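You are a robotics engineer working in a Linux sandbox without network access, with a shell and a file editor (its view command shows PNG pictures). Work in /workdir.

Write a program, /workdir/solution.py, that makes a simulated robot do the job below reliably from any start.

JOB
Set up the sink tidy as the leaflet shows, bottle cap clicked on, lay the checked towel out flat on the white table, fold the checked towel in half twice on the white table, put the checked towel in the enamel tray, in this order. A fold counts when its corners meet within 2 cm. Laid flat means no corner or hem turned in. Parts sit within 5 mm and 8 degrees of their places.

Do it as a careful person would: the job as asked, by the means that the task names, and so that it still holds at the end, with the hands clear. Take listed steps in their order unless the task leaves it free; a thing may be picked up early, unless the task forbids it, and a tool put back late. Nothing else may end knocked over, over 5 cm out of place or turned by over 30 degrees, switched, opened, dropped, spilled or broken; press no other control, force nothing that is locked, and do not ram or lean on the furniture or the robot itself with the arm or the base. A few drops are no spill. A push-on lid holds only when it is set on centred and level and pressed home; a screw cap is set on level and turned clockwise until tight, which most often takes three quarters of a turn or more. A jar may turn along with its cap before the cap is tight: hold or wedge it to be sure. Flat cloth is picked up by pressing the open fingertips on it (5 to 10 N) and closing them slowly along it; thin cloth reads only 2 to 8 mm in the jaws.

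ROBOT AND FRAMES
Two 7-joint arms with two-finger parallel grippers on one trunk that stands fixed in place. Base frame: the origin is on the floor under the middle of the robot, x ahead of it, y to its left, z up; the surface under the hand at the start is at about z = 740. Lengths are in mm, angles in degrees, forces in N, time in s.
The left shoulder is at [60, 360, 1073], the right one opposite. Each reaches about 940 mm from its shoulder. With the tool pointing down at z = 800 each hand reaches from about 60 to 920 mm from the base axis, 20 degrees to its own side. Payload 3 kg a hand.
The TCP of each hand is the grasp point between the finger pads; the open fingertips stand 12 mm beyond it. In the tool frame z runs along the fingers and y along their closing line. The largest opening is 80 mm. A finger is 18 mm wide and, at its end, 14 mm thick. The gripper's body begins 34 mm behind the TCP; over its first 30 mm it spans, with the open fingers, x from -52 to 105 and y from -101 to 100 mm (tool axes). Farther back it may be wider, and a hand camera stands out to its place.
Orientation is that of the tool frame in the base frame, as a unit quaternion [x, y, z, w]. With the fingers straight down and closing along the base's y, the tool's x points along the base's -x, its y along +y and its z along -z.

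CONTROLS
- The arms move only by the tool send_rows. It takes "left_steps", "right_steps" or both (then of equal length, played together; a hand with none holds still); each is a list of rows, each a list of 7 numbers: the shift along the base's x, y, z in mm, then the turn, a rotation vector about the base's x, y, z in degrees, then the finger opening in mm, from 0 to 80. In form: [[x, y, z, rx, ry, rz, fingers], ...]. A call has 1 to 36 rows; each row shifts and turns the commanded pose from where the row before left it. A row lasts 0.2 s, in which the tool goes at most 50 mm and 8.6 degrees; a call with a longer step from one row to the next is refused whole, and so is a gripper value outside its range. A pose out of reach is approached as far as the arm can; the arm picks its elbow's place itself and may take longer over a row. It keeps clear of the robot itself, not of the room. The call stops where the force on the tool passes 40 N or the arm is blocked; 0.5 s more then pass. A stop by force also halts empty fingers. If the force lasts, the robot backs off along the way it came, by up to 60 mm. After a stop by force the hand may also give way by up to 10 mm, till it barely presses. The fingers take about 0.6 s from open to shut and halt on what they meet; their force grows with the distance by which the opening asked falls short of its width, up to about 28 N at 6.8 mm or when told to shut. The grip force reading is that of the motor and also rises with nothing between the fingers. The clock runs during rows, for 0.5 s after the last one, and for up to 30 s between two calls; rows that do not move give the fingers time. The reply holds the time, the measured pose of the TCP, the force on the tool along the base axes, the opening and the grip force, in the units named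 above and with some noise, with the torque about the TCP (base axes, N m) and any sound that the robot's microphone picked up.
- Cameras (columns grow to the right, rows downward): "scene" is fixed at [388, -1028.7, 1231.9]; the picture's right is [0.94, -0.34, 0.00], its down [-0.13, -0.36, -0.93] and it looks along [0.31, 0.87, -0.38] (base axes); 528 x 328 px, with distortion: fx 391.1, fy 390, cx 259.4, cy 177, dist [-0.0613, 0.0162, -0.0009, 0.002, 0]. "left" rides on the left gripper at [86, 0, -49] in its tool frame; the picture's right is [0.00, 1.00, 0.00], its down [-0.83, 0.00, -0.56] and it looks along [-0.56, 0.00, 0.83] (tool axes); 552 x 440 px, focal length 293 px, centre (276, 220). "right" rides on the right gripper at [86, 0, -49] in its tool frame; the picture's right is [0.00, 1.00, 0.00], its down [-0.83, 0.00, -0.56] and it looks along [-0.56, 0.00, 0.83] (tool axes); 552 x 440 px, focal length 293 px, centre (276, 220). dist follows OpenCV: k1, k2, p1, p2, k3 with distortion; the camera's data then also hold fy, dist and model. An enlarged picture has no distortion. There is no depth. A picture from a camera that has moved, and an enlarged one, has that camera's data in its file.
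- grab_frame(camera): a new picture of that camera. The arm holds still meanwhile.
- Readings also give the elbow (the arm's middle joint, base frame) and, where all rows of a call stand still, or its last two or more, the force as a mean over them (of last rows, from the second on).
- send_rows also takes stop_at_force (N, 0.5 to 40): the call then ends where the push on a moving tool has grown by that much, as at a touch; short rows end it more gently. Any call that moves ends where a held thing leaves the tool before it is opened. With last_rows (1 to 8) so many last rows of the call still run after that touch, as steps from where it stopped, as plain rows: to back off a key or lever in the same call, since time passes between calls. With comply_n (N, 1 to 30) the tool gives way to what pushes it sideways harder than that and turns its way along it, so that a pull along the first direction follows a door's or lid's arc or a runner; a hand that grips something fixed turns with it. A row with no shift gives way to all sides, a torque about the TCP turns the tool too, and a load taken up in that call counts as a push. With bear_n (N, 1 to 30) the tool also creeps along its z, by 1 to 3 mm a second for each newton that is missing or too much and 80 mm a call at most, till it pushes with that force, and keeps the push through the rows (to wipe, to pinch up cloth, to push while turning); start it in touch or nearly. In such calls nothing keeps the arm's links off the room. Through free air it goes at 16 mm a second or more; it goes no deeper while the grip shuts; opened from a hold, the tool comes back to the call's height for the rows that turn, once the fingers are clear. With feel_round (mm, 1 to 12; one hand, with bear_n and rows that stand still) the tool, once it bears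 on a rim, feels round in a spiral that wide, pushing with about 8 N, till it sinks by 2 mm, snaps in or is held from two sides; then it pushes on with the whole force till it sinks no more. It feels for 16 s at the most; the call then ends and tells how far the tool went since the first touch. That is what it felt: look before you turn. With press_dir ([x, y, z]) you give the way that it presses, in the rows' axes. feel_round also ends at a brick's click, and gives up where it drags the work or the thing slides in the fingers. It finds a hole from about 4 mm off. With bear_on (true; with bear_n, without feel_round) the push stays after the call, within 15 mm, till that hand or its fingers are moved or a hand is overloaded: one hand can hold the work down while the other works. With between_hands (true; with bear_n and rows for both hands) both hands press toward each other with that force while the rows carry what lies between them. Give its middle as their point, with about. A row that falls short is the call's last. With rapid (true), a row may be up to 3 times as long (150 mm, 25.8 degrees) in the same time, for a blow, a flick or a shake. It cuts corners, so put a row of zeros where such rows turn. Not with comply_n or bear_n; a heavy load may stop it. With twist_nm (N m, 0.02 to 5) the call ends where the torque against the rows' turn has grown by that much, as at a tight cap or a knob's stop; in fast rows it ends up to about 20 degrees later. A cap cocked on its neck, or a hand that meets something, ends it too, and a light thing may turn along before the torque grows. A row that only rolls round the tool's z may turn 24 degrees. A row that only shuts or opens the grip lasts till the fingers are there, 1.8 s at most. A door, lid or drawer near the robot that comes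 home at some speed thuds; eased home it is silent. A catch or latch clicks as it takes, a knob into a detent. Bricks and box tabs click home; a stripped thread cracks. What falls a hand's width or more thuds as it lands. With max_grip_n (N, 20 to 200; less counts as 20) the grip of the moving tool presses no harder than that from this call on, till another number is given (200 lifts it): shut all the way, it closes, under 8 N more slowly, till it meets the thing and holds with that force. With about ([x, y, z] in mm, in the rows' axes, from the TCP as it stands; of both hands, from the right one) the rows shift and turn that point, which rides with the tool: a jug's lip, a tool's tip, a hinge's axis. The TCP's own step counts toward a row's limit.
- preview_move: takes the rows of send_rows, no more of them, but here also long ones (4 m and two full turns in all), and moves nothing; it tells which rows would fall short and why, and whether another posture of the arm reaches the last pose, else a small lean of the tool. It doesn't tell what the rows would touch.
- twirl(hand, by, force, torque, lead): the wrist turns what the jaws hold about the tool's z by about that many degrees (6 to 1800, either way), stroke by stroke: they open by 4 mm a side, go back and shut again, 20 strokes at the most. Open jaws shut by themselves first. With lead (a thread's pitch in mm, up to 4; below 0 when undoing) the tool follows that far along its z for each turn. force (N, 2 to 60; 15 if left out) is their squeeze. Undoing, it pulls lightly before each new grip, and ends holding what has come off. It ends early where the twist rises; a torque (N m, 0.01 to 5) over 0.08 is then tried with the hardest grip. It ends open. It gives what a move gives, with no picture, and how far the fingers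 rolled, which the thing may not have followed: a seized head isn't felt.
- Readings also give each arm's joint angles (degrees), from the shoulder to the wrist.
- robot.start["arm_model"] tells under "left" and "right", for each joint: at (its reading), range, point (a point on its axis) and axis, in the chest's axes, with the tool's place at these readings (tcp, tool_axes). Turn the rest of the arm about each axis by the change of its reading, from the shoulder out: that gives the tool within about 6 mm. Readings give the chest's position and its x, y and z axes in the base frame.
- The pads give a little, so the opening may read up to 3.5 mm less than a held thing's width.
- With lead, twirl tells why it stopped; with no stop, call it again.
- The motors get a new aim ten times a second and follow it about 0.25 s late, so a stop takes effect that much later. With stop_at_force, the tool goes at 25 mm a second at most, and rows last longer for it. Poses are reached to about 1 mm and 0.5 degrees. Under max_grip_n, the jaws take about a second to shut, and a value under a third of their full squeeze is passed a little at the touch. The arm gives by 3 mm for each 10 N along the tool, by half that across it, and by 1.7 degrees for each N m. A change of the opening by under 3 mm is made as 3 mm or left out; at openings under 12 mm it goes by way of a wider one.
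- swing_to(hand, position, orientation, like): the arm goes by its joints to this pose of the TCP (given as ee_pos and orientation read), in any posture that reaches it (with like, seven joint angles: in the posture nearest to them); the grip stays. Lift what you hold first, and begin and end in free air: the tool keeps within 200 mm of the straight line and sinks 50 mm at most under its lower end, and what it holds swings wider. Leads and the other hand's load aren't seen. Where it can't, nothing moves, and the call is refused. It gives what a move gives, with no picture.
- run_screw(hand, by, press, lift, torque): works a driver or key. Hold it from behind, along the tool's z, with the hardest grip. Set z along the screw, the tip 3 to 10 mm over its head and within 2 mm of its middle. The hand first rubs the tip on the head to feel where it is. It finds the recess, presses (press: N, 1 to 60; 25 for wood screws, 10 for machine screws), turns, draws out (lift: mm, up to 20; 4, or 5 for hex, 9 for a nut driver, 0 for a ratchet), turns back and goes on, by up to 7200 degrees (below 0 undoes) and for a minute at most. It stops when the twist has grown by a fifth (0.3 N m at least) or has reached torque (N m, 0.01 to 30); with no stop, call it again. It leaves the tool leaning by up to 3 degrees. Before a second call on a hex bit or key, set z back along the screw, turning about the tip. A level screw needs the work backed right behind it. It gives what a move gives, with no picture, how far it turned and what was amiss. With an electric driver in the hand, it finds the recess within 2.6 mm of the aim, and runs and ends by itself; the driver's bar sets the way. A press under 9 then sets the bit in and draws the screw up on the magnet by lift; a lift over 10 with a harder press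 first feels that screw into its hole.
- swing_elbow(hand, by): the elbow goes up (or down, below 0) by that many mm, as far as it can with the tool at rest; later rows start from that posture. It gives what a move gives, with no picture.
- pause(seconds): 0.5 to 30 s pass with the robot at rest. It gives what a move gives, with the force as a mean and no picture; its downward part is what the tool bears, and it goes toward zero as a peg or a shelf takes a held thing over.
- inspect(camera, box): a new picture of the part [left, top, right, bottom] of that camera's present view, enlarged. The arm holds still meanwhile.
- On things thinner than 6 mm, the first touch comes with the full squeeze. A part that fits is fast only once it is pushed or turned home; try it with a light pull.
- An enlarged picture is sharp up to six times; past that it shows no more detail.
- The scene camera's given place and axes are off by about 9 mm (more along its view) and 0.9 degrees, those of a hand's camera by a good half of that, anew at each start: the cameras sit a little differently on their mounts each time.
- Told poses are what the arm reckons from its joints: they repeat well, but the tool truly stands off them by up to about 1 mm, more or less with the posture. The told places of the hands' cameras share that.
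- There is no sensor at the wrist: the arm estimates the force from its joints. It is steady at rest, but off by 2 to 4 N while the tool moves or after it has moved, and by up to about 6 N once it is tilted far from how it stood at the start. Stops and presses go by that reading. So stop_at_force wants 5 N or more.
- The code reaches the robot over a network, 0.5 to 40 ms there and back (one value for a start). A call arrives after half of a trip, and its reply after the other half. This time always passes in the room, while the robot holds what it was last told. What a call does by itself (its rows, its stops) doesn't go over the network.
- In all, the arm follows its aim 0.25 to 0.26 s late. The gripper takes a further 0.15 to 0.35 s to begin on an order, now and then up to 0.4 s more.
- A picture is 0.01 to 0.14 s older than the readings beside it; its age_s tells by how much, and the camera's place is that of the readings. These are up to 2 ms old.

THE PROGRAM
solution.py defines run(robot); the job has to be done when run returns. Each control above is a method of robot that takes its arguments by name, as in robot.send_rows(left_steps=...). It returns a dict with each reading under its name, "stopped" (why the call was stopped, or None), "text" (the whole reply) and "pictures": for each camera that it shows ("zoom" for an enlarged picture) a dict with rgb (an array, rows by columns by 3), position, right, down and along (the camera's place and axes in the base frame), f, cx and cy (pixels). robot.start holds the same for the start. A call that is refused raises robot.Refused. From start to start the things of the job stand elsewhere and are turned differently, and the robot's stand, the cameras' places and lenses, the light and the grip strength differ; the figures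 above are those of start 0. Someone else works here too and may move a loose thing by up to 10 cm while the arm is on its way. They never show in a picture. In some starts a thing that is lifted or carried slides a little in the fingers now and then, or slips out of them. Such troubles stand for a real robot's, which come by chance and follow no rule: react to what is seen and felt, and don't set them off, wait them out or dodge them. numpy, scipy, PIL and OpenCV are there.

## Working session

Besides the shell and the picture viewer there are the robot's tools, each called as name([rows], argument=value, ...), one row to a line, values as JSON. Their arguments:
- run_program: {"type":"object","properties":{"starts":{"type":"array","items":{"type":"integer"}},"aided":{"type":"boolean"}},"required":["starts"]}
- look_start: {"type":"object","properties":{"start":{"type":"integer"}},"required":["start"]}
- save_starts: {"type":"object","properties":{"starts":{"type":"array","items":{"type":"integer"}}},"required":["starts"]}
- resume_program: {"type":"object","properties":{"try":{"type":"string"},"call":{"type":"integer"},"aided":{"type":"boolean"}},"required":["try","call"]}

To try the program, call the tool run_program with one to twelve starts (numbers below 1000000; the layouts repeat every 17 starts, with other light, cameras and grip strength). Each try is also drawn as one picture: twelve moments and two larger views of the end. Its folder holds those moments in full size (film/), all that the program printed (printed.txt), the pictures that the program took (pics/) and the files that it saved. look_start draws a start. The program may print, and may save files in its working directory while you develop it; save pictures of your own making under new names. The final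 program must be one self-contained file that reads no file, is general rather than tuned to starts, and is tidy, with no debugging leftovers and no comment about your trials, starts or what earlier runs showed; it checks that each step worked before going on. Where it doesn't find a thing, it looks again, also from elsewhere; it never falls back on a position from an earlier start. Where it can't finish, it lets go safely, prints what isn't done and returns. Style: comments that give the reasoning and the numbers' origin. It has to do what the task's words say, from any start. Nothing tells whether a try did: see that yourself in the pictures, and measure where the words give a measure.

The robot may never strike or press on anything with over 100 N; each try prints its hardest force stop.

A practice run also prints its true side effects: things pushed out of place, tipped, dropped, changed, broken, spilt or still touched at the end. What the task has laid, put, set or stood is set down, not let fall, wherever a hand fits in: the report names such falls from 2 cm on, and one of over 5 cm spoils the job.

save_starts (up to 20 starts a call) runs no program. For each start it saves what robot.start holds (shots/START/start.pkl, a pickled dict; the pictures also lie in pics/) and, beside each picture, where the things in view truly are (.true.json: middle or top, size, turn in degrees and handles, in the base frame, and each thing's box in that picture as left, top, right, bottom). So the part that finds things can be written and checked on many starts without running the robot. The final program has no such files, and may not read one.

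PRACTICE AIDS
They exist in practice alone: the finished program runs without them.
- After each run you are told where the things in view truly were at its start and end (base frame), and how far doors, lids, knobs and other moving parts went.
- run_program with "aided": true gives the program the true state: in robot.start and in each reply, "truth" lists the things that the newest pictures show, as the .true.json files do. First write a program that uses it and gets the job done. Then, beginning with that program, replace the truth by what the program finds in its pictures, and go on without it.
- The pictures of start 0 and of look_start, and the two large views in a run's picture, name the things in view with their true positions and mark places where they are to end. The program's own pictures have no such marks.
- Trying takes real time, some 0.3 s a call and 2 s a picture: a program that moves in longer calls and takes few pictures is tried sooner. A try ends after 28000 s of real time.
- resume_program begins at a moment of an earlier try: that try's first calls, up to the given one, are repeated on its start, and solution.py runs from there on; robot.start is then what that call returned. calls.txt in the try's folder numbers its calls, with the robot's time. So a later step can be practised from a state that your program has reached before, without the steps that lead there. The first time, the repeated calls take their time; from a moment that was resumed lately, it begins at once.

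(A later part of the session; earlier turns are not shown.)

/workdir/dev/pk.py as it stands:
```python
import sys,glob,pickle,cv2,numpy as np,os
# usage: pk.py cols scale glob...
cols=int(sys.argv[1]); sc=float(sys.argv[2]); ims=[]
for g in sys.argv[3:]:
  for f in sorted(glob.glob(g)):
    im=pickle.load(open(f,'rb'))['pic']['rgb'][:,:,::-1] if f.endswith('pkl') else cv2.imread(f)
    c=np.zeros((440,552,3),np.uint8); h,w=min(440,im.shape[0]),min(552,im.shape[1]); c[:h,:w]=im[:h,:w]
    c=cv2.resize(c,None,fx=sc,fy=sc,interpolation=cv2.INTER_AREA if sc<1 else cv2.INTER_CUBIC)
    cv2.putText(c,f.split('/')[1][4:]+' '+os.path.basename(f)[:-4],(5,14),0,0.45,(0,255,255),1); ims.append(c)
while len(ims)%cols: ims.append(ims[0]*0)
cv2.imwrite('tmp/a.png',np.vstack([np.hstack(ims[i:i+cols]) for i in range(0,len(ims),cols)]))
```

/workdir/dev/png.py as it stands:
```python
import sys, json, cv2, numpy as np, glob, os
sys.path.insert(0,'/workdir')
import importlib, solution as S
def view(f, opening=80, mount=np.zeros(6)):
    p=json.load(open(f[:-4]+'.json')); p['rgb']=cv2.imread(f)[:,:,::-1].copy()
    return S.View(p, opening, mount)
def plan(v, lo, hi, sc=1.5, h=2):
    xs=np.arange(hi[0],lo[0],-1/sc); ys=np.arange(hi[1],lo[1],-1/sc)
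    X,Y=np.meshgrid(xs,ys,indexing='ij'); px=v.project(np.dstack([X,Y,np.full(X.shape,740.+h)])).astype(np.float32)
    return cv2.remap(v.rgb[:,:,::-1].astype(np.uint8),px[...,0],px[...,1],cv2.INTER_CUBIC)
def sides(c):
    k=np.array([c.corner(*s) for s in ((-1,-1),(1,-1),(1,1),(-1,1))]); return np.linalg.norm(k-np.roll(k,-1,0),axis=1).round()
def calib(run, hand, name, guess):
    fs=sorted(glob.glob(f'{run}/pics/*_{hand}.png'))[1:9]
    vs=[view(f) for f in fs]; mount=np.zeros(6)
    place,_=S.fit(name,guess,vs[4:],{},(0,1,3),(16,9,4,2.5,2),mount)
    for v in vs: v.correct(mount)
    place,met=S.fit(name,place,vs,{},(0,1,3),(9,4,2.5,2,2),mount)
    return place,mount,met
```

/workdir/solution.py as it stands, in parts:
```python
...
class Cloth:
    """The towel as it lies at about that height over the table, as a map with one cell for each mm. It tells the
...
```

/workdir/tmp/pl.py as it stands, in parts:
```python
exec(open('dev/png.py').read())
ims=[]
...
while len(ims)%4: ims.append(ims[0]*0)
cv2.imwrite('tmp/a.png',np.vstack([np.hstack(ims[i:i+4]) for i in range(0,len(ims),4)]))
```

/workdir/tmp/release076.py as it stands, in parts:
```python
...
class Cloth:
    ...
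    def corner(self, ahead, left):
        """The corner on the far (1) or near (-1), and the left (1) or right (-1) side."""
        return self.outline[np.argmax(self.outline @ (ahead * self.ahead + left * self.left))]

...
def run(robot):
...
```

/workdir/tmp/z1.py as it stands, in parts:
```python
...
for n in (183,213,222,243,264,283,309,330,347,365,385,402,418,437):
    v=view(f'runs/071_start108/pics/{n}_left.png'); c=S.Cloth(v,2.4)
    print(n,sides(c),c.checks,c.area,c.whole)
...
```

run_program(starts=[125,126,127,128,129,130,131,132,133,134,135,136])

```text
start 125: the program ran to its end; ended at 588 s after 291 calls; force stops 1, the hardest at 40 N; side effects: none; picture: runs/080_start125/film.png
truly, at the start (base frame, mm): sink tidy middle [513.0, -355.0, 756.0], turned 58.0 degrees; dish sponge middle [580.0, -150.0, 769.0], turned -112.0 degrees; brush cup middle [467.0, -193.0, 773.0], turned 142.0 degrees; pot brush middle [305.0, -273.0, 790.0], turned 16.0 degrees; soap bottle middle [678.0, -315.0, 797.0], turned 2.0 degrees; bottle cap middle [367.0, -187.0, 753.0], turned -106.0 degrees; checked towel middle [499.0, 157.0, 751.0], its own corners [[341.0, 42.0, 741.0], [667.0, 41.0, 741.0], [658.0, 255.0, 741.0], [327.0, 262.0, 741.0]], 43% lying open; white table top [625.0, 70.0, 740.0], turned 90.0 degrees; sink tidy leaflet middle [842.0, -181.0, 873.0], turned -84.0 degrees
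truly, at the end (base frame, mm): sink tidy middle [514.0, -355.0, 756.0], turned 58.0 degrees; dish sponge middle [482.0, -336.0, 775.0], turned 58.0 degrees; brush cup middle [507.0, -396.0, 779.0], turned 90.0 degrees; pot brush middle [507.0, -395.0, 800.0], turned -6.0 degrees; soap bottle middle [549.0, -331.0, 803.0], turned 57.0 degrees; bottle cap middle [549.0, -331.0, 860.0], turned -128.0 degrees; checked towel middle [477.0, 462.0, 747.0], its own corners [[331.0, 494.0, 747.0], [339.0, 499.0, 746.0], [331.0, 487.0, 750.0], [324.0, 491.0, 749.0]], 27% lying open; white table top [625.0, 70.0, 740.0], turned 90.0 degrees; towel tray top [480.0, 462.0, 744.0], turned -69.0 degrees; enamel tray middle [480.0, 462.0, 754.0], turned -69.0 degrees

start 126: the program ran to its end; ended at 549 s after 283 calls; force stops 0; side effects: none; picture: runs/080_start126/film.png
truly, at the start (base frame, mm): sink tidy middle [502.0, -379.0, 756.0], turned -31.0 degrees; dish sponge middle [674.0, -427.0, 769.0], turned 11.0 degrees; brush cup middle [532.0, -203.0, 773.0], turned -119.0 degrees; pot brush middle [433.0, -514.0, 790.0], turned 130.0 degrees; soap bottle middle [699.0, -209.0, 797.0], turned -104.0 degrees; bottle cap middle [742.0, -335.0, 753.0], turned -171.0 degrees; checked towel middle [579.0, 33.0, 753.0], its own corners [[400.0, -36.0, 741.0], [715.0, -116.0, 741.0], [758.0, 95.0, 746.0], [443.0, 183.0, 741.0]], 39% lying open; white table top [725.0, 20.0, 740.0], turned 90.0 degrees; towel tray top [568.0, 336.0, 744.0], turned -77.0 degrees; enamel tray middle [568.0, 336.0, 754.0], turned -77.0 degrees
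truly, at the end (base frame, mm): sink tidy middle [502.0, -379.0, 756.0], turned -31.0 degrees; dish sponge middle [520.0, -349.0, 775.0], turned -31.0 degrees; brush cup middle [460.0, -374.0, 779.0], turned -130.0 degrees; pot brush middle [461.0, -374.0, 800.0], turned 148.0 degrees; soap bottle middle [526.0, -413.0, 803.0], turned -33.0 degrees; bottle cap middle [526.0, -413.0, 860.0], turned 175.0 degrees; checked towel middle [575.0, 330.0, 748.0], its own corners [[428.0, 366.0, 747.0], [431.0, 369.0, 745.0], [437.0, 364.0, 750.0], [433.0, 371.0, 748.0]], 26% lying open; white table top [725.0, 20.0, 740.0], turned 90.0 degrees; towel tray top [570.0, 336.0, 744.0], turned -76.0 degrees; enamel tray middle [570.0, 336.0, 754.0], turned -76.0 degrees

start 127: the program ran to its end; ended at 560 s after 285 calls; force stops 0; side effects: none; picture: runs/080_start127/film.png
truly, at the start (base frame, mm): sink tidy middle [617.0, -421.0, 756.0], turned -65.0 degrees; dish sponge middle [449.0, -502.0, 769.0], turned -77.0 degrees; brush cup middle [755.0, -194.0, 773.0], turned 9.0 degrees; pot brush middle [554.0, -262.0, 790.0], turned 135.0 degrees; soap bottle middle [860.0, -477.0, 797.0], turned -78.0 degrees; bottle cap middle [667.0, -173.0, 753.0], turned -171.0 degrees; checked towel middle [640.0, 93.0, 753.0], its own corners [[465.0, 13.0, 741.0], [785.0, -46.0, 741.0], [815.0, 166.0, 743.0], [493.0, 235.0, 741.0]], 39% lying open; white table top [775.0, 20.0, 740.0], turned 90.0 degrees; towel tray top [657.0, 356.0, 744.0], turned -101.0 degrees; enamel tray middle [657.0, 356.0, 754.0], turned -101.0 degrees; sink tidy leaflet middle [950.0, -204.0, 873.0], turned -86.0 degrees
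truly, at the end (base frame, mm): sink tidy middle [617.0, -421.0, 756.0], turned -65.0 degrees; dish sponge middle [649.0, -405.0, 775.0], turned -65.0 degrees; brush cup middle [586.0, -393.0, 779.0], turned -6.0 degrees; pot brush middle [586.0, -393.0, 800.0], turned 121.0 degrees; soap bottle middle [620.0, -463.0, 803.0], turned -63.0 degrees; bottle cap middle [620.0, -463.0, 860.0], turned 165.0 degrees; checked towel middle [657.0, 337.0, 747.0], its own corners [[744.0, 223.0, 747.0], [738.0, 223.0, 745.0], [756.0, 222.0, 751.0], [761.0, 219.0, 745.0]], 27% lying open; white table top [775.0, 20.0, 740.0], turned 90.0 degrees; towel tray top [655.0, 356.0, 744.0], turned -101.0 degrees; enamel tray middle [655.0, 356.0, 754.0], turned -101.0 degrees

start 128: the program ran to its end; ended at 647 s after 312 calls; force stops 0; side effects: none; picture: runs/080_start128/film.png
truly, at the start (base frame, mm): sink tidy middle [607.0, -199.0, 756.0], turned 22.0 degrees; dish sponge middle [711.0, -361.0, 769.0], turned 92.0 degrees; brush cup middle [454.0, -204.0, 773.0], turned 21.0 degrees; pot brush middle [613.0, -357.0, 790.0], turned 174.0 degrees; soap bottle middle [570.0, -459.0, 797.0], turned 115.0 degrees; bottle cap middle [339.0, -458.0, 753.0], turned 97.0 degrees; checked towel middle [565.0, 65.0, 753.0], its own corners [[374.0, 39.0, 741.0], [663.0, -111.0, 741.0], [754.0, 86.0, 743.0], [465.0, 242.0, 741.0]], 39% lying open; white table top [675.0, 20.0, 740.0], turned 90.0 degrees; towel tray top [630.0, 353.0, 744.0], turned -98.0 degrees; enamel tray middle [630.0, 353.0, 754.0], turned -98.0 degrees; sink tidy leaflet middle [891.0, -318.0, 873.0], turned -80.0 degrees
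truly, at the end (base frame, mm): sink tidy middle [607.0, -199.0, 756.0], turned 22.0 degrees; dish sponge middle [593.0, -165.0, 775.0], turned 22.0 degrees; brush cup middle [578.0, -229.0, 779.0], turned 48.0 degrees; pot brush middle [577.0, -228.0, 800.0], turned -174.0 degrees; soap bottle middle [649.0, -200.0, 803.0], turned 24.0 degrees; bottle cap middle [649.0, -200.0, 860.0], turned 129.0 degrees; checked towel middle [606.0, 349.0, 748.0], its own corners [[716.0, 247.0, 747.0], [713.0, 246.0, 745.0], [707.0, 252.0, 752.0], [713.0, 245.0, 753.0]], 26% lying open; white table top [675.0, 20.0, 740.0], turned 90.0 degrees; towel tray top [625.0, 353.0, 744.0], turned -98.0 degrees; enamel tray middle [625.0, 353.0, 754.0], turned -98.0 degrees

start 129: the program ran to its end; ended at 708 s after 346 calls; force stops 0; side effects: none; picture: runs/080_start129/film.png
truly, at the start (base frame, mm): sink tidy middle [581.0, -275.0, 756.0], turned 75.0 degrees; dish sponge middle [733.0, -298.0, 769.0], turned -147.0 degrees; brush cup middle [833.0, -188.0, 773.0], turned 158.0 degrees; pot brush middle [667.0, -513.0, 790.0], turned 166.0 degrees; soap bottle middle [564.0, -446.0, 797.0], turned -83.0 degrees; bottle cap middle [598.0, -522.0, 753.0], turned 57.0 degrees; checked towel middle [678.0, 27.0, 753.0], its own corners [[527.0, -92.0, 741.0], [852.0, -75.0, 741.0], [831.0, 138.0, 742.0], [501.0, 128.0, 741.0]], 40% lying open; white table top [825.0, 20.0, 740.0], turned 90.0 degrees; towel tray top [690.0, 390.0, 744.0], turned -78.0 degrees; enamel tray middle [690.0, 390.0, 754.0], turned -78.0 degrees
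truly, at the end (base frame, mm): sink tidy middle [581.0, -275.0, 756.0], turned 75.0 degrees; dish sponge middle [546.0, -266.0, 775.0], turned 75.0 degrees; brush cup middle [585.0, -317.0, 779.0], turned 113.0 degrees; pot brush middle [586.0, -317.0, 800.0], turned -179.0 degrees; soap bottle middle [607.0, -242.0, 803.0], turned 74.0 degrees; bottle cap middle [607.0, -242.0, 860.0], turned 82.0 degrees; checked towel middle [683.0, 391.0, 748.0], its own corners [[536.0, 432.0, 747.0], [539.0, 436.0, 745.0], [550.0, 438.0, 750.0], [540.0, 430.0, 749.0]], 27% lying open; white table top [825.0, 20.0, 740.0], turned 90.0 degrees; towel tray top [691.0, 391.0, 744.0], turned -78.0 degrees; enamel tray middle [691.0, 391.0, 754.0], turned -78.0 degrees

start 130: the program ran to its end; ended at 1155 s after 514 calls; force stops 0; side effects: none; picture: runs/080_start130/film.png
truly, at the start (base frame, mm): sink tidy middle [556.0, -380.0, 756.0], turned -90.0 degrees; dish sponge middle [619.0, -236.0, 769.0], turned 80.0 degrees; brush cup middle [526.0, -233.0, 773.0], turned -110.0 degrees; pot brush middle [516.0, -545.0, 790.0], turned 99.0 degrees; soap bottle middle [441.0, -412.0, 797.0], turned 74.0 degrees; bottle cap middle [587.0, -508.0, 753.0], turned -112.0 degrees; checked towel middle [628.0, 12.0, 753.0], its own corners [[480.0, -111.0, 741.0], [805.0, -85.0, 741.0], [780.0, 127.0, 742.0], [449.0, 109.0, 741.0]], 40% lying open; white table top [725.0, 20.0, 740.0], turned 90.0 degrees; towel tray top [669.0, 431.0, 744.0], turned -73.0 degrees; enamel tray middle [669.0, 431.0, 754.0], turned -73.0 degrees
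truly, at the end (base frame, mm): sink tidy middle [556.0, -380.0, 756.0], turned -89.0 degrees; dish sponge middle [594.0, -379.0, 775.0], turned -89.0 degrees; brush cup middle [540.0, -343.0, 779.0], turned -129.0 degrees; pot brush middle [541.0, -340.0, 800.0], turned 129.0 degrees; soap bottle middle [541.0, -420.0, 803.0], turned -89.0 degrees; bottle cap middle [541.0, -420.0, 860.0], turned 157.0 degrees; checked towel middle [570.0, 214.0, 741.0], its own corners [[391.0, -46.0, 741.0], [743.0, -51.0, 741.0], [711.0, 398.0, 741.0], [398.0, 470.0, 741.0]], 99% lying open; white table top [725.0, 20.0, 740.0], turned 90.0 degrees; towel tray top [774.0, 681.0, 744.0], turned -45.0 degrees; enamel tray middle [774.0, 681.0, 754.0], turned -45.0 degrees
Not done: laying the towel flat, folding it twice, putting it in the tray; the towel does not lie flat.

start 131: the program ran to its end; ended at 885 s after 417 calls; force stops 0; side effects: none; picture: runs/080_start131/film.png
truly, at the start (base frame, mm): sink tidy middle [569.0, -488.0, 756.0], turned 111.0 degrees; dish sponge middle [574.0, -193.0, 769.0], turned 39.0 degrees; brush cup middle [502.0, -340.0, 773.0], turned 87.0 degrees; pot brush middle [410.0, -201.0, 790.0], turned -48.0 degrees; soap bottle middle [622.0, -300.0, 797.0], turned -16.0 degrees; bottle cap middle [409.0, -362.0, 753.0], turned 29.0 degrees; checked towel middle [635.0, 89.0, 753.0], its own corners [[447.0, 47.0, 741.0], [748.0, -78.0, 741.0], [820.0, 126.0, 743.0], [520.0, 257.0, 741.0]], 40% lying open; white table top [725.0, 20.0, 740.0], turned 90.0 degrees; towel tray top [602.0, 428.0, 744.0], turned -72.0 degrees; enamel tray middle [602.0, 428.0, 754.0], turned -72.0 degrees
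truly, at the end (base frame, mm): sink tidy middle [569.0, -489.0, 756.0], turned 111.0 degrees; dish sponge middle [535.0, -501.0, 775.0], turned 111.0 degrees; brush cup middle [598.0, -520.0, 779.0], turned 68.0 degrees; pot brush middle [597.0, -519.0, 800.0], turned -88.0 degrees; soap bottle middle [571.0, -446.0, 803.0], turned 110.0 degrees; bottle cap middle [571.0, -446.0, 860.0], turned 18.0 degrees; checked towel middle [601.0, 426.0, 748.0], its own corners [[454.0, 453.0, 746.0], [457.0, 456.0, 745.0], [459.0, 462.0, 752.0], [456.0, 455.0, 750.0]], 27% lying open; white table top [725.0, 20.0, 740.0], turned 90.0 degrees; towel tray top [605.0, 428.0, 744.0], turned -72.0 degrees; enamel tray middle [605.0, 428.0, 754.0], turned -72.0 degrees

start 132: the program ran to its end; ended at 574 s after 296 calls; force stops 0; side effects: none; picture: runs/080_start132/film.png
truly, at the start (base frame, mm): sink tidy middle [422.0, -391.0, 756.0], turned -86.0 degrees; dish sponge middle [534.0, -273.0, 769.0], turned -12.0 degrees; brush cup middle [565.0, -406.0, 773.0], turned 86.0 degrees; pot brush middle [330.0, -244.0, 790.0], turned -163.0 degrees; soap bottle middle [418.0, -130.0, 797.0], turned 108.0 degrees; bottle cap middle [294.0, -412.0, 753.0], turned -124.0 degrees; checked towel middle [533.0, 79.0, 753.0], its own corners [[353.0, 10.0, 741.0], [668.0, -71.0, 741.0], [711.0, 141.0, 742.0], [395.0, 227.0, 741.0]], 39% lying open; white table top [625.0, 70.0, 740.0], turned 90.0 degrees; towel tray top [564.0, 404.0, 744.0], turned -69.0 degrees; enamel tray middle [564.0, 404.0, 754.0], turned -69.0 degrees; sink tidy leaflet middle [820.0, -266.0, 873.0], turned -98.0 degrees
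truly, at the end (base frame, mm): sink tidy middle [422.0, -392.0, 756.0], turned -86.0 degrees; dish sponge middle [459.0, -389.0, 775.0], turned -86.0 degrees; brush cup middle [404.0, -353.0, 779.0], turned 90.0 degrees; pot brush middle [403.0, -354.0, 800.0], turned 171.0 degrees; soap bottle middle [409.0, -431.0, 803.0], turned -84.0 degrees; bottle cap middle [409.0, -431.0, 860.0], turned -121.0 degrees; checked towel middle [560.0, 391.0, 748.0], its own corners [[413.0, 404.0, 747.0], [416.0, 403.0, 745.0], [415.0, 402.0, 751.0], [406.0, 405.0, 751.0]], 27% lying open; white table top [625.0, 70.0, 740.0], turned 90.0 degrees; towel tray top [568.0, 405.0, 744.0], turned -69.0 degrees; enamel tray middle [568.0, 405.0, 754.0], turned -69.0 degrees; sink tidy leaflet middle [820.0, -266.0, 873.0], turned -98.0 degrees

start 133: the program ran to its end; ended at 689 s after 331 calls; force stops 0; side effects: none; picture: runs/080_start133/film.png
truly, at the start (base frame, mm): sink tidy middle [651.0, -427.0, 756.0], turned 88.0 degrees; dish sponge middle [656.0, -252.0, 769.0], turned -161.0 degrees; brush cup middle [525.0, -396.0, 773.0], turned -123.0 degrees; pot brush middle [445.0, -340.0, 790.0], turned 96.0 degrees; soap bottle middle [630.0, -565.0, 797.0], turned -135.0 degrees; bottle cap middle [550.0, -255.0, 753.0], turned -83.0 degrees; checked towel middle [630.0, 1.0, 753.0], its own corners [[511.0, -150.0, 741.0], [823.0, -58.0, 741.0], [753.0, 145.0, 742.0], [435.0, 59.0, 741.0]], 40% lying open; white table top [725.0, -30.0, 740.0], turned 90.0 degrees; towel tray top [629.0, 381.0, 744.0], turned -83.0 degrees; sink tidy leaflet middle [972.0, -314.0, 873.0], turned -90.0 degrees; enamel tray middle [629.0, 381.0, 754.0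], turned -83.0 degrees
truly, at the end (base frame, mm): sink tidy middle [652.0, -428.0, 756.0], turned 88.0 degrees; dish sponge middle [617.0, -425.0, 775.0], turned 87.0 degrees; brush cup middle [666.0, -468.0, 779.0], turned -116.0 degrees; pot brush middle [666.0, -468.0, 800.0], turned 83.0 degrees; soap bottle middle [670.0, -390.0, 803.0], turned 92.0 degrees; bottle cap middle [670.0, -390.0, 860.0], turned -104.0 degrees; checked towel middle [624.0, 391.0, 748.0], its own corners [[491.0, 463.0, 747.0], [495.0, 465.0, 745.0], [499.0, 472.0, 746.0], [498.0, 456.0, 749.0]], 26% lying open; white table top [725.0, -30.0, 740.0], turned 90.0 degrees; towel tray top [633.0, 381.0, 744.0], turned -83.0 degrees; enamel tray middle [633.0, 381.0, 754.0], turned -83.0 degrees

start 134: the program ran to its end; ended at 685 s after 343 calls; force stops 1, the hardest at 40 N; side effects: none; picture: runs/080_start134/film.png
truly, at the start (base frame, mm): sink tidy middle [461.0, -420.0, 756.0], turned -55.0 degrees; dish sponge middle [648.0, -460.0, 769.0], turned 70.0 degrees; brush cup middle [460.0, -197.0, 773.0], turned -39.0 degrees; pot brush middle [680.0, -267.0, 790.0], turned 75.0 degrees; soap bottle middle [770.0, -428.0, 797.0], turned -33.0 degrees; bottle cap middle [616.0, -208.0, 753.0], turned 78.0 degrees; checked towel middle [589.0, 123.0, 753.0], its own corners [[475.0, -31.0, 741.0], [784.0, 72.0, 741.0], [708.0, 271.0, 743.0], [391.0, 177.0, 741.0]], 39% lying open; white table top [725.0, 70.0, 740.0], turned 90.0 degrees; towel tray top [685.0, 453.0, 744.0], turned -88.0 degrees
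truly, at the end (base frame, mm): sink tidy middle [461.0, -420.0, 756.0], turned -56.0 degrees; dish sponge middle [492.0, -400.0, 775.0], turned -56.0 degrees; brush cup middle [427.0, -397.0, 779.0], turned -74.0 degrees; pot brush middle [427.0, -397.0, 800.0], turned 59.0 degrees; soap bottle middle [470.0, -462.0, 803.0], turned -56.0 degrees; bottle cap middle [470.0, -462.0, 860.0], turned 52.0 degrees; checked towel middle [683.0, 453.0, 747.0], its own corners [[554.0, 528.0, 747.0], [558.0, 532.0, 746.0], [562.0, 527.0, 752.0], [549.0, 528.0, 749.0]], 27% lying open; white table top [725.0, 70.0, 740.0], turned 90.0 degrees; towel tray top [679.0, 454.0, 744.0], turned -88.0 degrees; enamel tray middle [679.0, 454.0, 754.0], turned -88.0 degrees

start 135: the program ran to its end; ended at 812 s after 367 calls; force stops 0; side effects: none; picture: runs/080_start135/film.png
truly, at the start (base frame, mm): sink tidy middle [671.0, -328.0, 756.0], turned -47.0 degrees; dish sponge middle [568.0, -133.0, 769.0], turned 110.0 degrees; brush cup middle [370.0, -210.0, 773.0], turned -44.0 degrees; pot brush middle [488.0, -375.0, 790.0], turned 40.0 degrees; soap bottle middle [521.0, -234.0, 797.0], turned 51.0 degrees; bottle cap middle [484.0, -457.0, 753.0], turned 135.0 degrees; checked towel middle [516.0, 81.0, 750.0], its own corners [[394.0, -72.0, 741.0], [709.0, 12.0, 741.0], [646.0, 216.0, 741.0], [323.0, 137.0, 741.0]], 44% lying open; white table top [675.0, 70.0, 740.0], turned 90.0 degrees; towel tray top [510.0, 395.0, 744.0], turned -101.0 degrees; enamel tray middle [510.0, 395.0, 754.0], turned -101.0 degrees; sink tidy leaflet middle [910.0, -220.0, 873.0], turned -90.0 degrees
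truly, at the end (base frame, mm): sink tidy middle [671.0, -329.0, 756.0], turned -47.0 degrees; dish sponge middle [697.0, -303.0, 775.0], turned -46.0 degrees; brush cup middle [633.0, -311.0, 779.0], turned -61.0 degrees; pot brush middle [633.0, -310.0, 800.0], turned 53.0 degrees; soap bottle middle [686.0, -369.0, 803.0], turned -46.0 degrees; bottle cap middle [686.0, -369.0, 860.0], turned 148.0 degrees; checked towel middle [499.0, 395.0, 748.0], its own corners [[605.0, 286.0, 745.0], [598.0, 284.0, 745.0], [602.0, 290.0, 758.0], [603.0, 287.0, 749.0]], 26% lying open; white table top [675.0, 70.0, 740.0], turned 90.0 degrees; towel tray top [508.0, 396.0, 744.0], turned -101.0 degrees; enamel tray middle [508.0, 396.0, 754.0], turned -101.0 degrees

start 136: the program ran to its end; ended at 540 s after 267 calls; force stops 0; side effects: none; picture: runs/080_start136/film.png
truly, at the start (base frame, mm): sink tidy middle [501.0, -283.0, 756.0], turned 154.0 degrees; dish sponge middle [700.0, -323.0, 769.0], turned -46.0 degrees; brush cup middle [405.0, -141.0, 773.0], turned -103.0 degrees; pot brush middle [437.0, -440.0, 790.0], turned 97.0 degrees; soap bottle middle [525.0, -425.0, 797.0], turned -146.0 degrees; bottle cap middle [484.0, -151.0, 753.0], turned 22.0 degrees; checked towel middle [544.0, 117.0, 753.0], its own corners [[408.0, -19.0, 741.0], [729.0, 38.0, 741.0], [683.0, 244.0, 741.0], [356.0, 197.0, 741.0]], 39% lying open; white table top [675.0, 70.0, 740.0], turned 90.0 degrees; towel tray top [580.0, 491.0, 744.0], turned -74.0 degrees; sink tidy leaflet middle [865.0, -259.0, 873.0], turned -86.0 degrees; enamel tray middle [580.0, 491.0, 754.0], turned -74.0 degrees
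truly, at the end (base frame, mm): sink tidy middle [501.0, -283.0, 756.0], turned 154.0 degrees; dish sponge middle [486.0, -316.0, 775.0], turned 154.0 degrees; brush cup middle [542.0, -287.0, 779.0], turned -128.0 degrees; pot brush middle [543.0, -286.0, 800.0], turned 122.0 degrees; soap bottle middle [473.0, -253.0, 803.0], turned 154.0 degrees; bottle cap middle [473.0, -253.0, 860.0], turned 126.0 degrees; checked towel middle [584.0, 493.0, 747.0], its own corners [[440.0, 533.0, 746.0], [445.0, 538.0, 745.0], [451.0, 541.0, 750.0], [437.0, 536.0, 749.0]], 27% lying open; white table top [675.0, 70.0, 740.0], turned 90.0 degrees; towel tray top [574.0, 490.0, 744.0], turned -73.0 degrees; enamel tray middle [574.0, 490.0, 754.0], turned -73.0 degrees
```

```bash
cd /workdir && cp solution.py tmp/release080.py && cat > tmp/st2.py <<'EOF'
exec(open('dev/png.py').read())
ims=[]
for s,n in ((130,24),):
  for f in sorted(glob.glob(f'runs/080_start{s}/pics/*_left.png'))[9:]:
    v=view(f)
    if v.eye[2]<1030: continue
    c=S.Cloth(v,2.4)
    if not c.area: continue
    print(f[-12:-9], sides(c).astype(int).tolist(), c.checks, round(c.area/354/515,2), end=' | ')
    im=plan(v,np.array([330,-90]),np.array([830,540]),0.42,2)[:209,:264].copy(); cv2.putText(im,f[-12:-9],(5,14),0,.5,(0,255,255),1); ims.append(im)
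while len(ims)%6: ims.append(ims[0]*0)
cv2.imwrite('tmp/a.png',np.vstack([np.hstack(ims[i:i+6]) for i in range(0,len(ims),6)]))
EOF
python3 tmp/st2.py; R=runs/080_start127/pics; ls $R | grep png | tail -14 | tr '\n' ' '
```

```text
176 [326, 211, 334, 231] 22 0.39 | 186 [327, 214, 322, 266] 26 0.42 | 196 [331, 309, 328, 262] 29 0.52 | 220 [312, 510, 293, 515] 72 0.87 | 231 [305, 499, 284, 522] 82 0.87 | 239 [356, 497, 338, 521] 95 1.0 | 241 [353, 495, 333, 517] 95 0.99 | 252 [304, 500, 303, 525] 83 0.88 | 262 [358, 501, 338, 522] 95 1.01 | 264 [353, 498, 335, 520] 95 1.0 | 283 [220, 527, 170, 518] 45 0.62 | 291 [167, 531, 137, 520] 40 0.51 | 299 [222, 530, 172, 521] 47 0.58 | 301 [222, 530, 171, 521] 53 0.64 | 311 [174, 516, 182, 522] 56 0.61 | 319 [222, 519, 180, 521] 46 0.6 | 321 [222, 497, 217, 522] 54 0.66 | 340 [311, 518, 291, 521] 85 0.91 | 347 [301, 492, 310, 522] 89 0.89 | 350 [302, 491, 310, 521] 89 0.9 | 357 [354, 495, 347, 519] 95 1.01 | 359 [352, 498, 341, 517] 96 1.01 | 368 [300, 500, 301, 525] 83 0.87 | 377 [354, 501, 346, 519] 95 1.02 | 379 [351, 500, 341, 515] 96 1.0 | 400 [195, 527, 164, 519] 40 0.57 | 409 [142, 533, 131, 520] 33 0.47 | 418 [188, 540, 169, 522] 37 0.55 | 420 [200, 537, 167, 521] 39 0.6 | 432 [147, 531, 157, 519] 36 0.51 | 440 [202, 533, 171, 521] 44 0.56 | 442 [203, 538, 169, 522] 43 0.61 | 462 [311, 509, 162, 445] 44 0.6 | 471 [303, 536, 208, 453] 74 0.81 | 473 [305, 531, 207, 452] 75 0.81 | 482 [354, 539, 228, 458] 74 0.81 | 484 [351, 537, 225, 454] 80 0.82 | 494 [305, 514, 258, 455] 88 0.88 | 502 [354, 517, 262, 455] 81 0.85 | 504 [350, 507, 271, 452] 85 0.88 | 513 [353, 494, 271, 454] 85 0.89 | 529 [301, 511, 177, 496] 59 0.74 | 537 [307, 485, 217, 496] 79 0.84 | 539 [314, 486, 208, 495] 83 0.86 | 546 [356, 500, 273, 499] 84 0.88 |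 548 [353, 496, 275, 494] 89 0.93 | 556 [307, 446, 322, 527] 91 0.93 | 558 [306, 443, 321, 525] 94 0.93 | 565 [355, 466, 338, 520] 94 0.99 | 567 [351, 449, 349, 517] 94 0.98 | 205_left.png 214_left.png 226_left.png 242_left.png 246_right.png 253_right.png 274_left.png 277_left.png 284_left.png 297_left.png 311_left.png 313_left.png 321_left.png 324_left.png 
```

View /workdir/tmp/a.png

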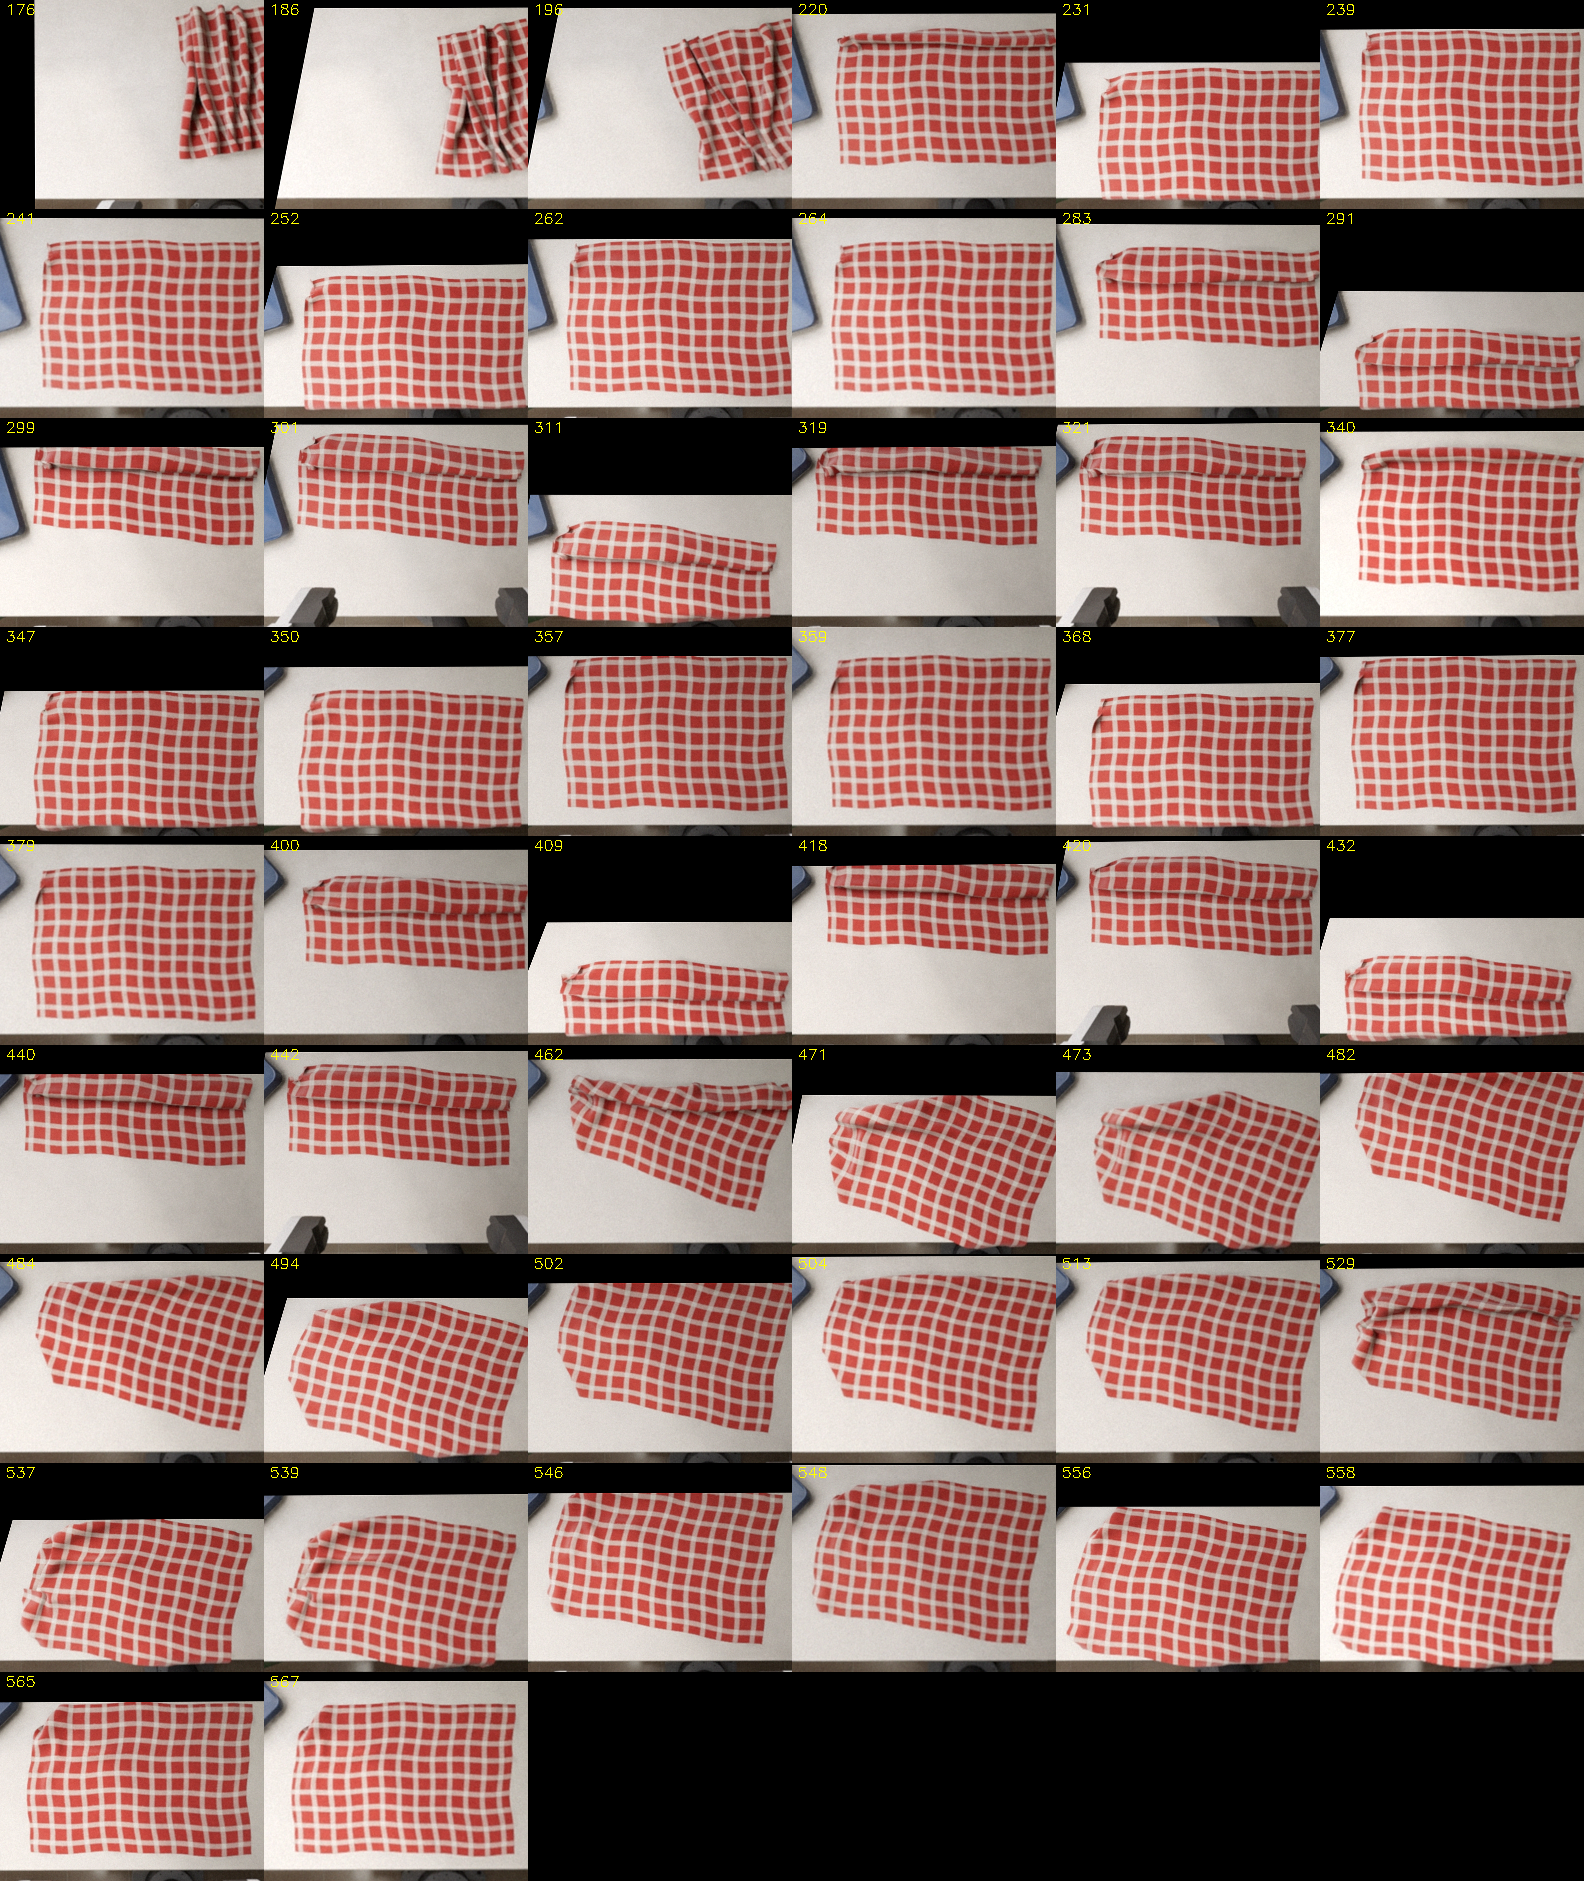

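```bash
cd /workdir && cat > tmp/st3.py <<'EOF'
exec(open('dev/png.py').read())
from multiprocessing import Pool
def job(run):
    ims=[];txt=[]
    for f in sorted(glob.glob(f'{run}/pics/*_left.png'))[9:]:
        v=view(f)
        if v.eye[2]<1030: continue
        c=S.Cloth(v,2.4)
        if not c.area or not c.whole or c.area<0.93*354*515 or c.size[0]<335: continue
        s=sides(c); ok=np.abs(s+4-[354,515]*2).max()<9 and c.checks>=92
        txt.append(f"{f[-12:-9]} {s.astype(int).tolist()} {c.checks}{' OK' if ok else ''}")
        if not ok and len(ims)<3:
            e=s+4-[354,515]*2; i=np.argmin(e+np.roll(e,1)); k=c.corner(*((-1,-1),(1,-1),(1,1),(-1,1))[i])
            im=plan(v,k-65,k+65,2,2)[:259,:259].copy(); cv2.putText(im,run[-3:]+' '+f[-12:-9],(5,14),0,.5,(0,255,255),1); ims.append(im)
    return run[-3:],txt,ims
res=Pool(2).map(job,['runs/080_start130','runs/080_start131','runs/080_start135','runs/080_start129','runs/080_start133','runs/076_start122','runs/076_start124','runs/071_start108']); ims=[]
for r,t,i in res: print(r,' | '.join(t)); ims+=i
while len(ims)%6: ims.append(ims[0]*0)
cv2.imwrite('tmp/a.png',np.vstack([np.hstack(ims[i:i+6]) for i in range(0,len(ims),6)]))
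EOF
python3 tmp/st3.py; R=runs/080_start127/pics; cp tmp/a.png tmp/b.png; python3 dev/pk.py 3 0.8 $R/{274,297,311}_left.png
```

```text
130 241 [353, 495, 333, 517] 95 | 264 [353, 498, 335, 520] 95 | 359 [352, 498, 341, 517] 96 | 379 [351, 500, 341, 515] 96 | 558 [306, 443, 321, 525] 94 | 567 [351, 449, 349, 517] 94
131 218 [346, 473, 341, 499] 96 | 240 [343, 474, 342, 497] 96 | 312 [343, 502, 331, 501] 96 | 355 [343, 506, 341, 500] 96
135 213 [350, 461, 352, 504] 90 | 233 [350, 463, 351, 506] 91 | 333 [349, 512, 353, 511] 96 OK
129 300 [351, 514, 348, 509] 96 OK
133 284 [354, 517, 347, 508] 96 OK
122 236 [349, 511, 350, 479] 96 | 258 [347, 509, 350, 492] 96 | 269 [347, 509, 349, 492] 96 | 363 [324, 502, 326, 509] 94 | 384 [349, 510, 345, 504] 96 OK
124 370 [337, 497, 333, 497] 96
108 283 [356, 460, 360, 487] 88 | 330 [353, 461, 358, 483] 88 | 347 [355, 463, 359, 491] 88 | 385 [320, 486, 338, 487] 87 | 402 [355, 486, 361, 486] 88 | 418 [354, 487, 361, 487] 88
```

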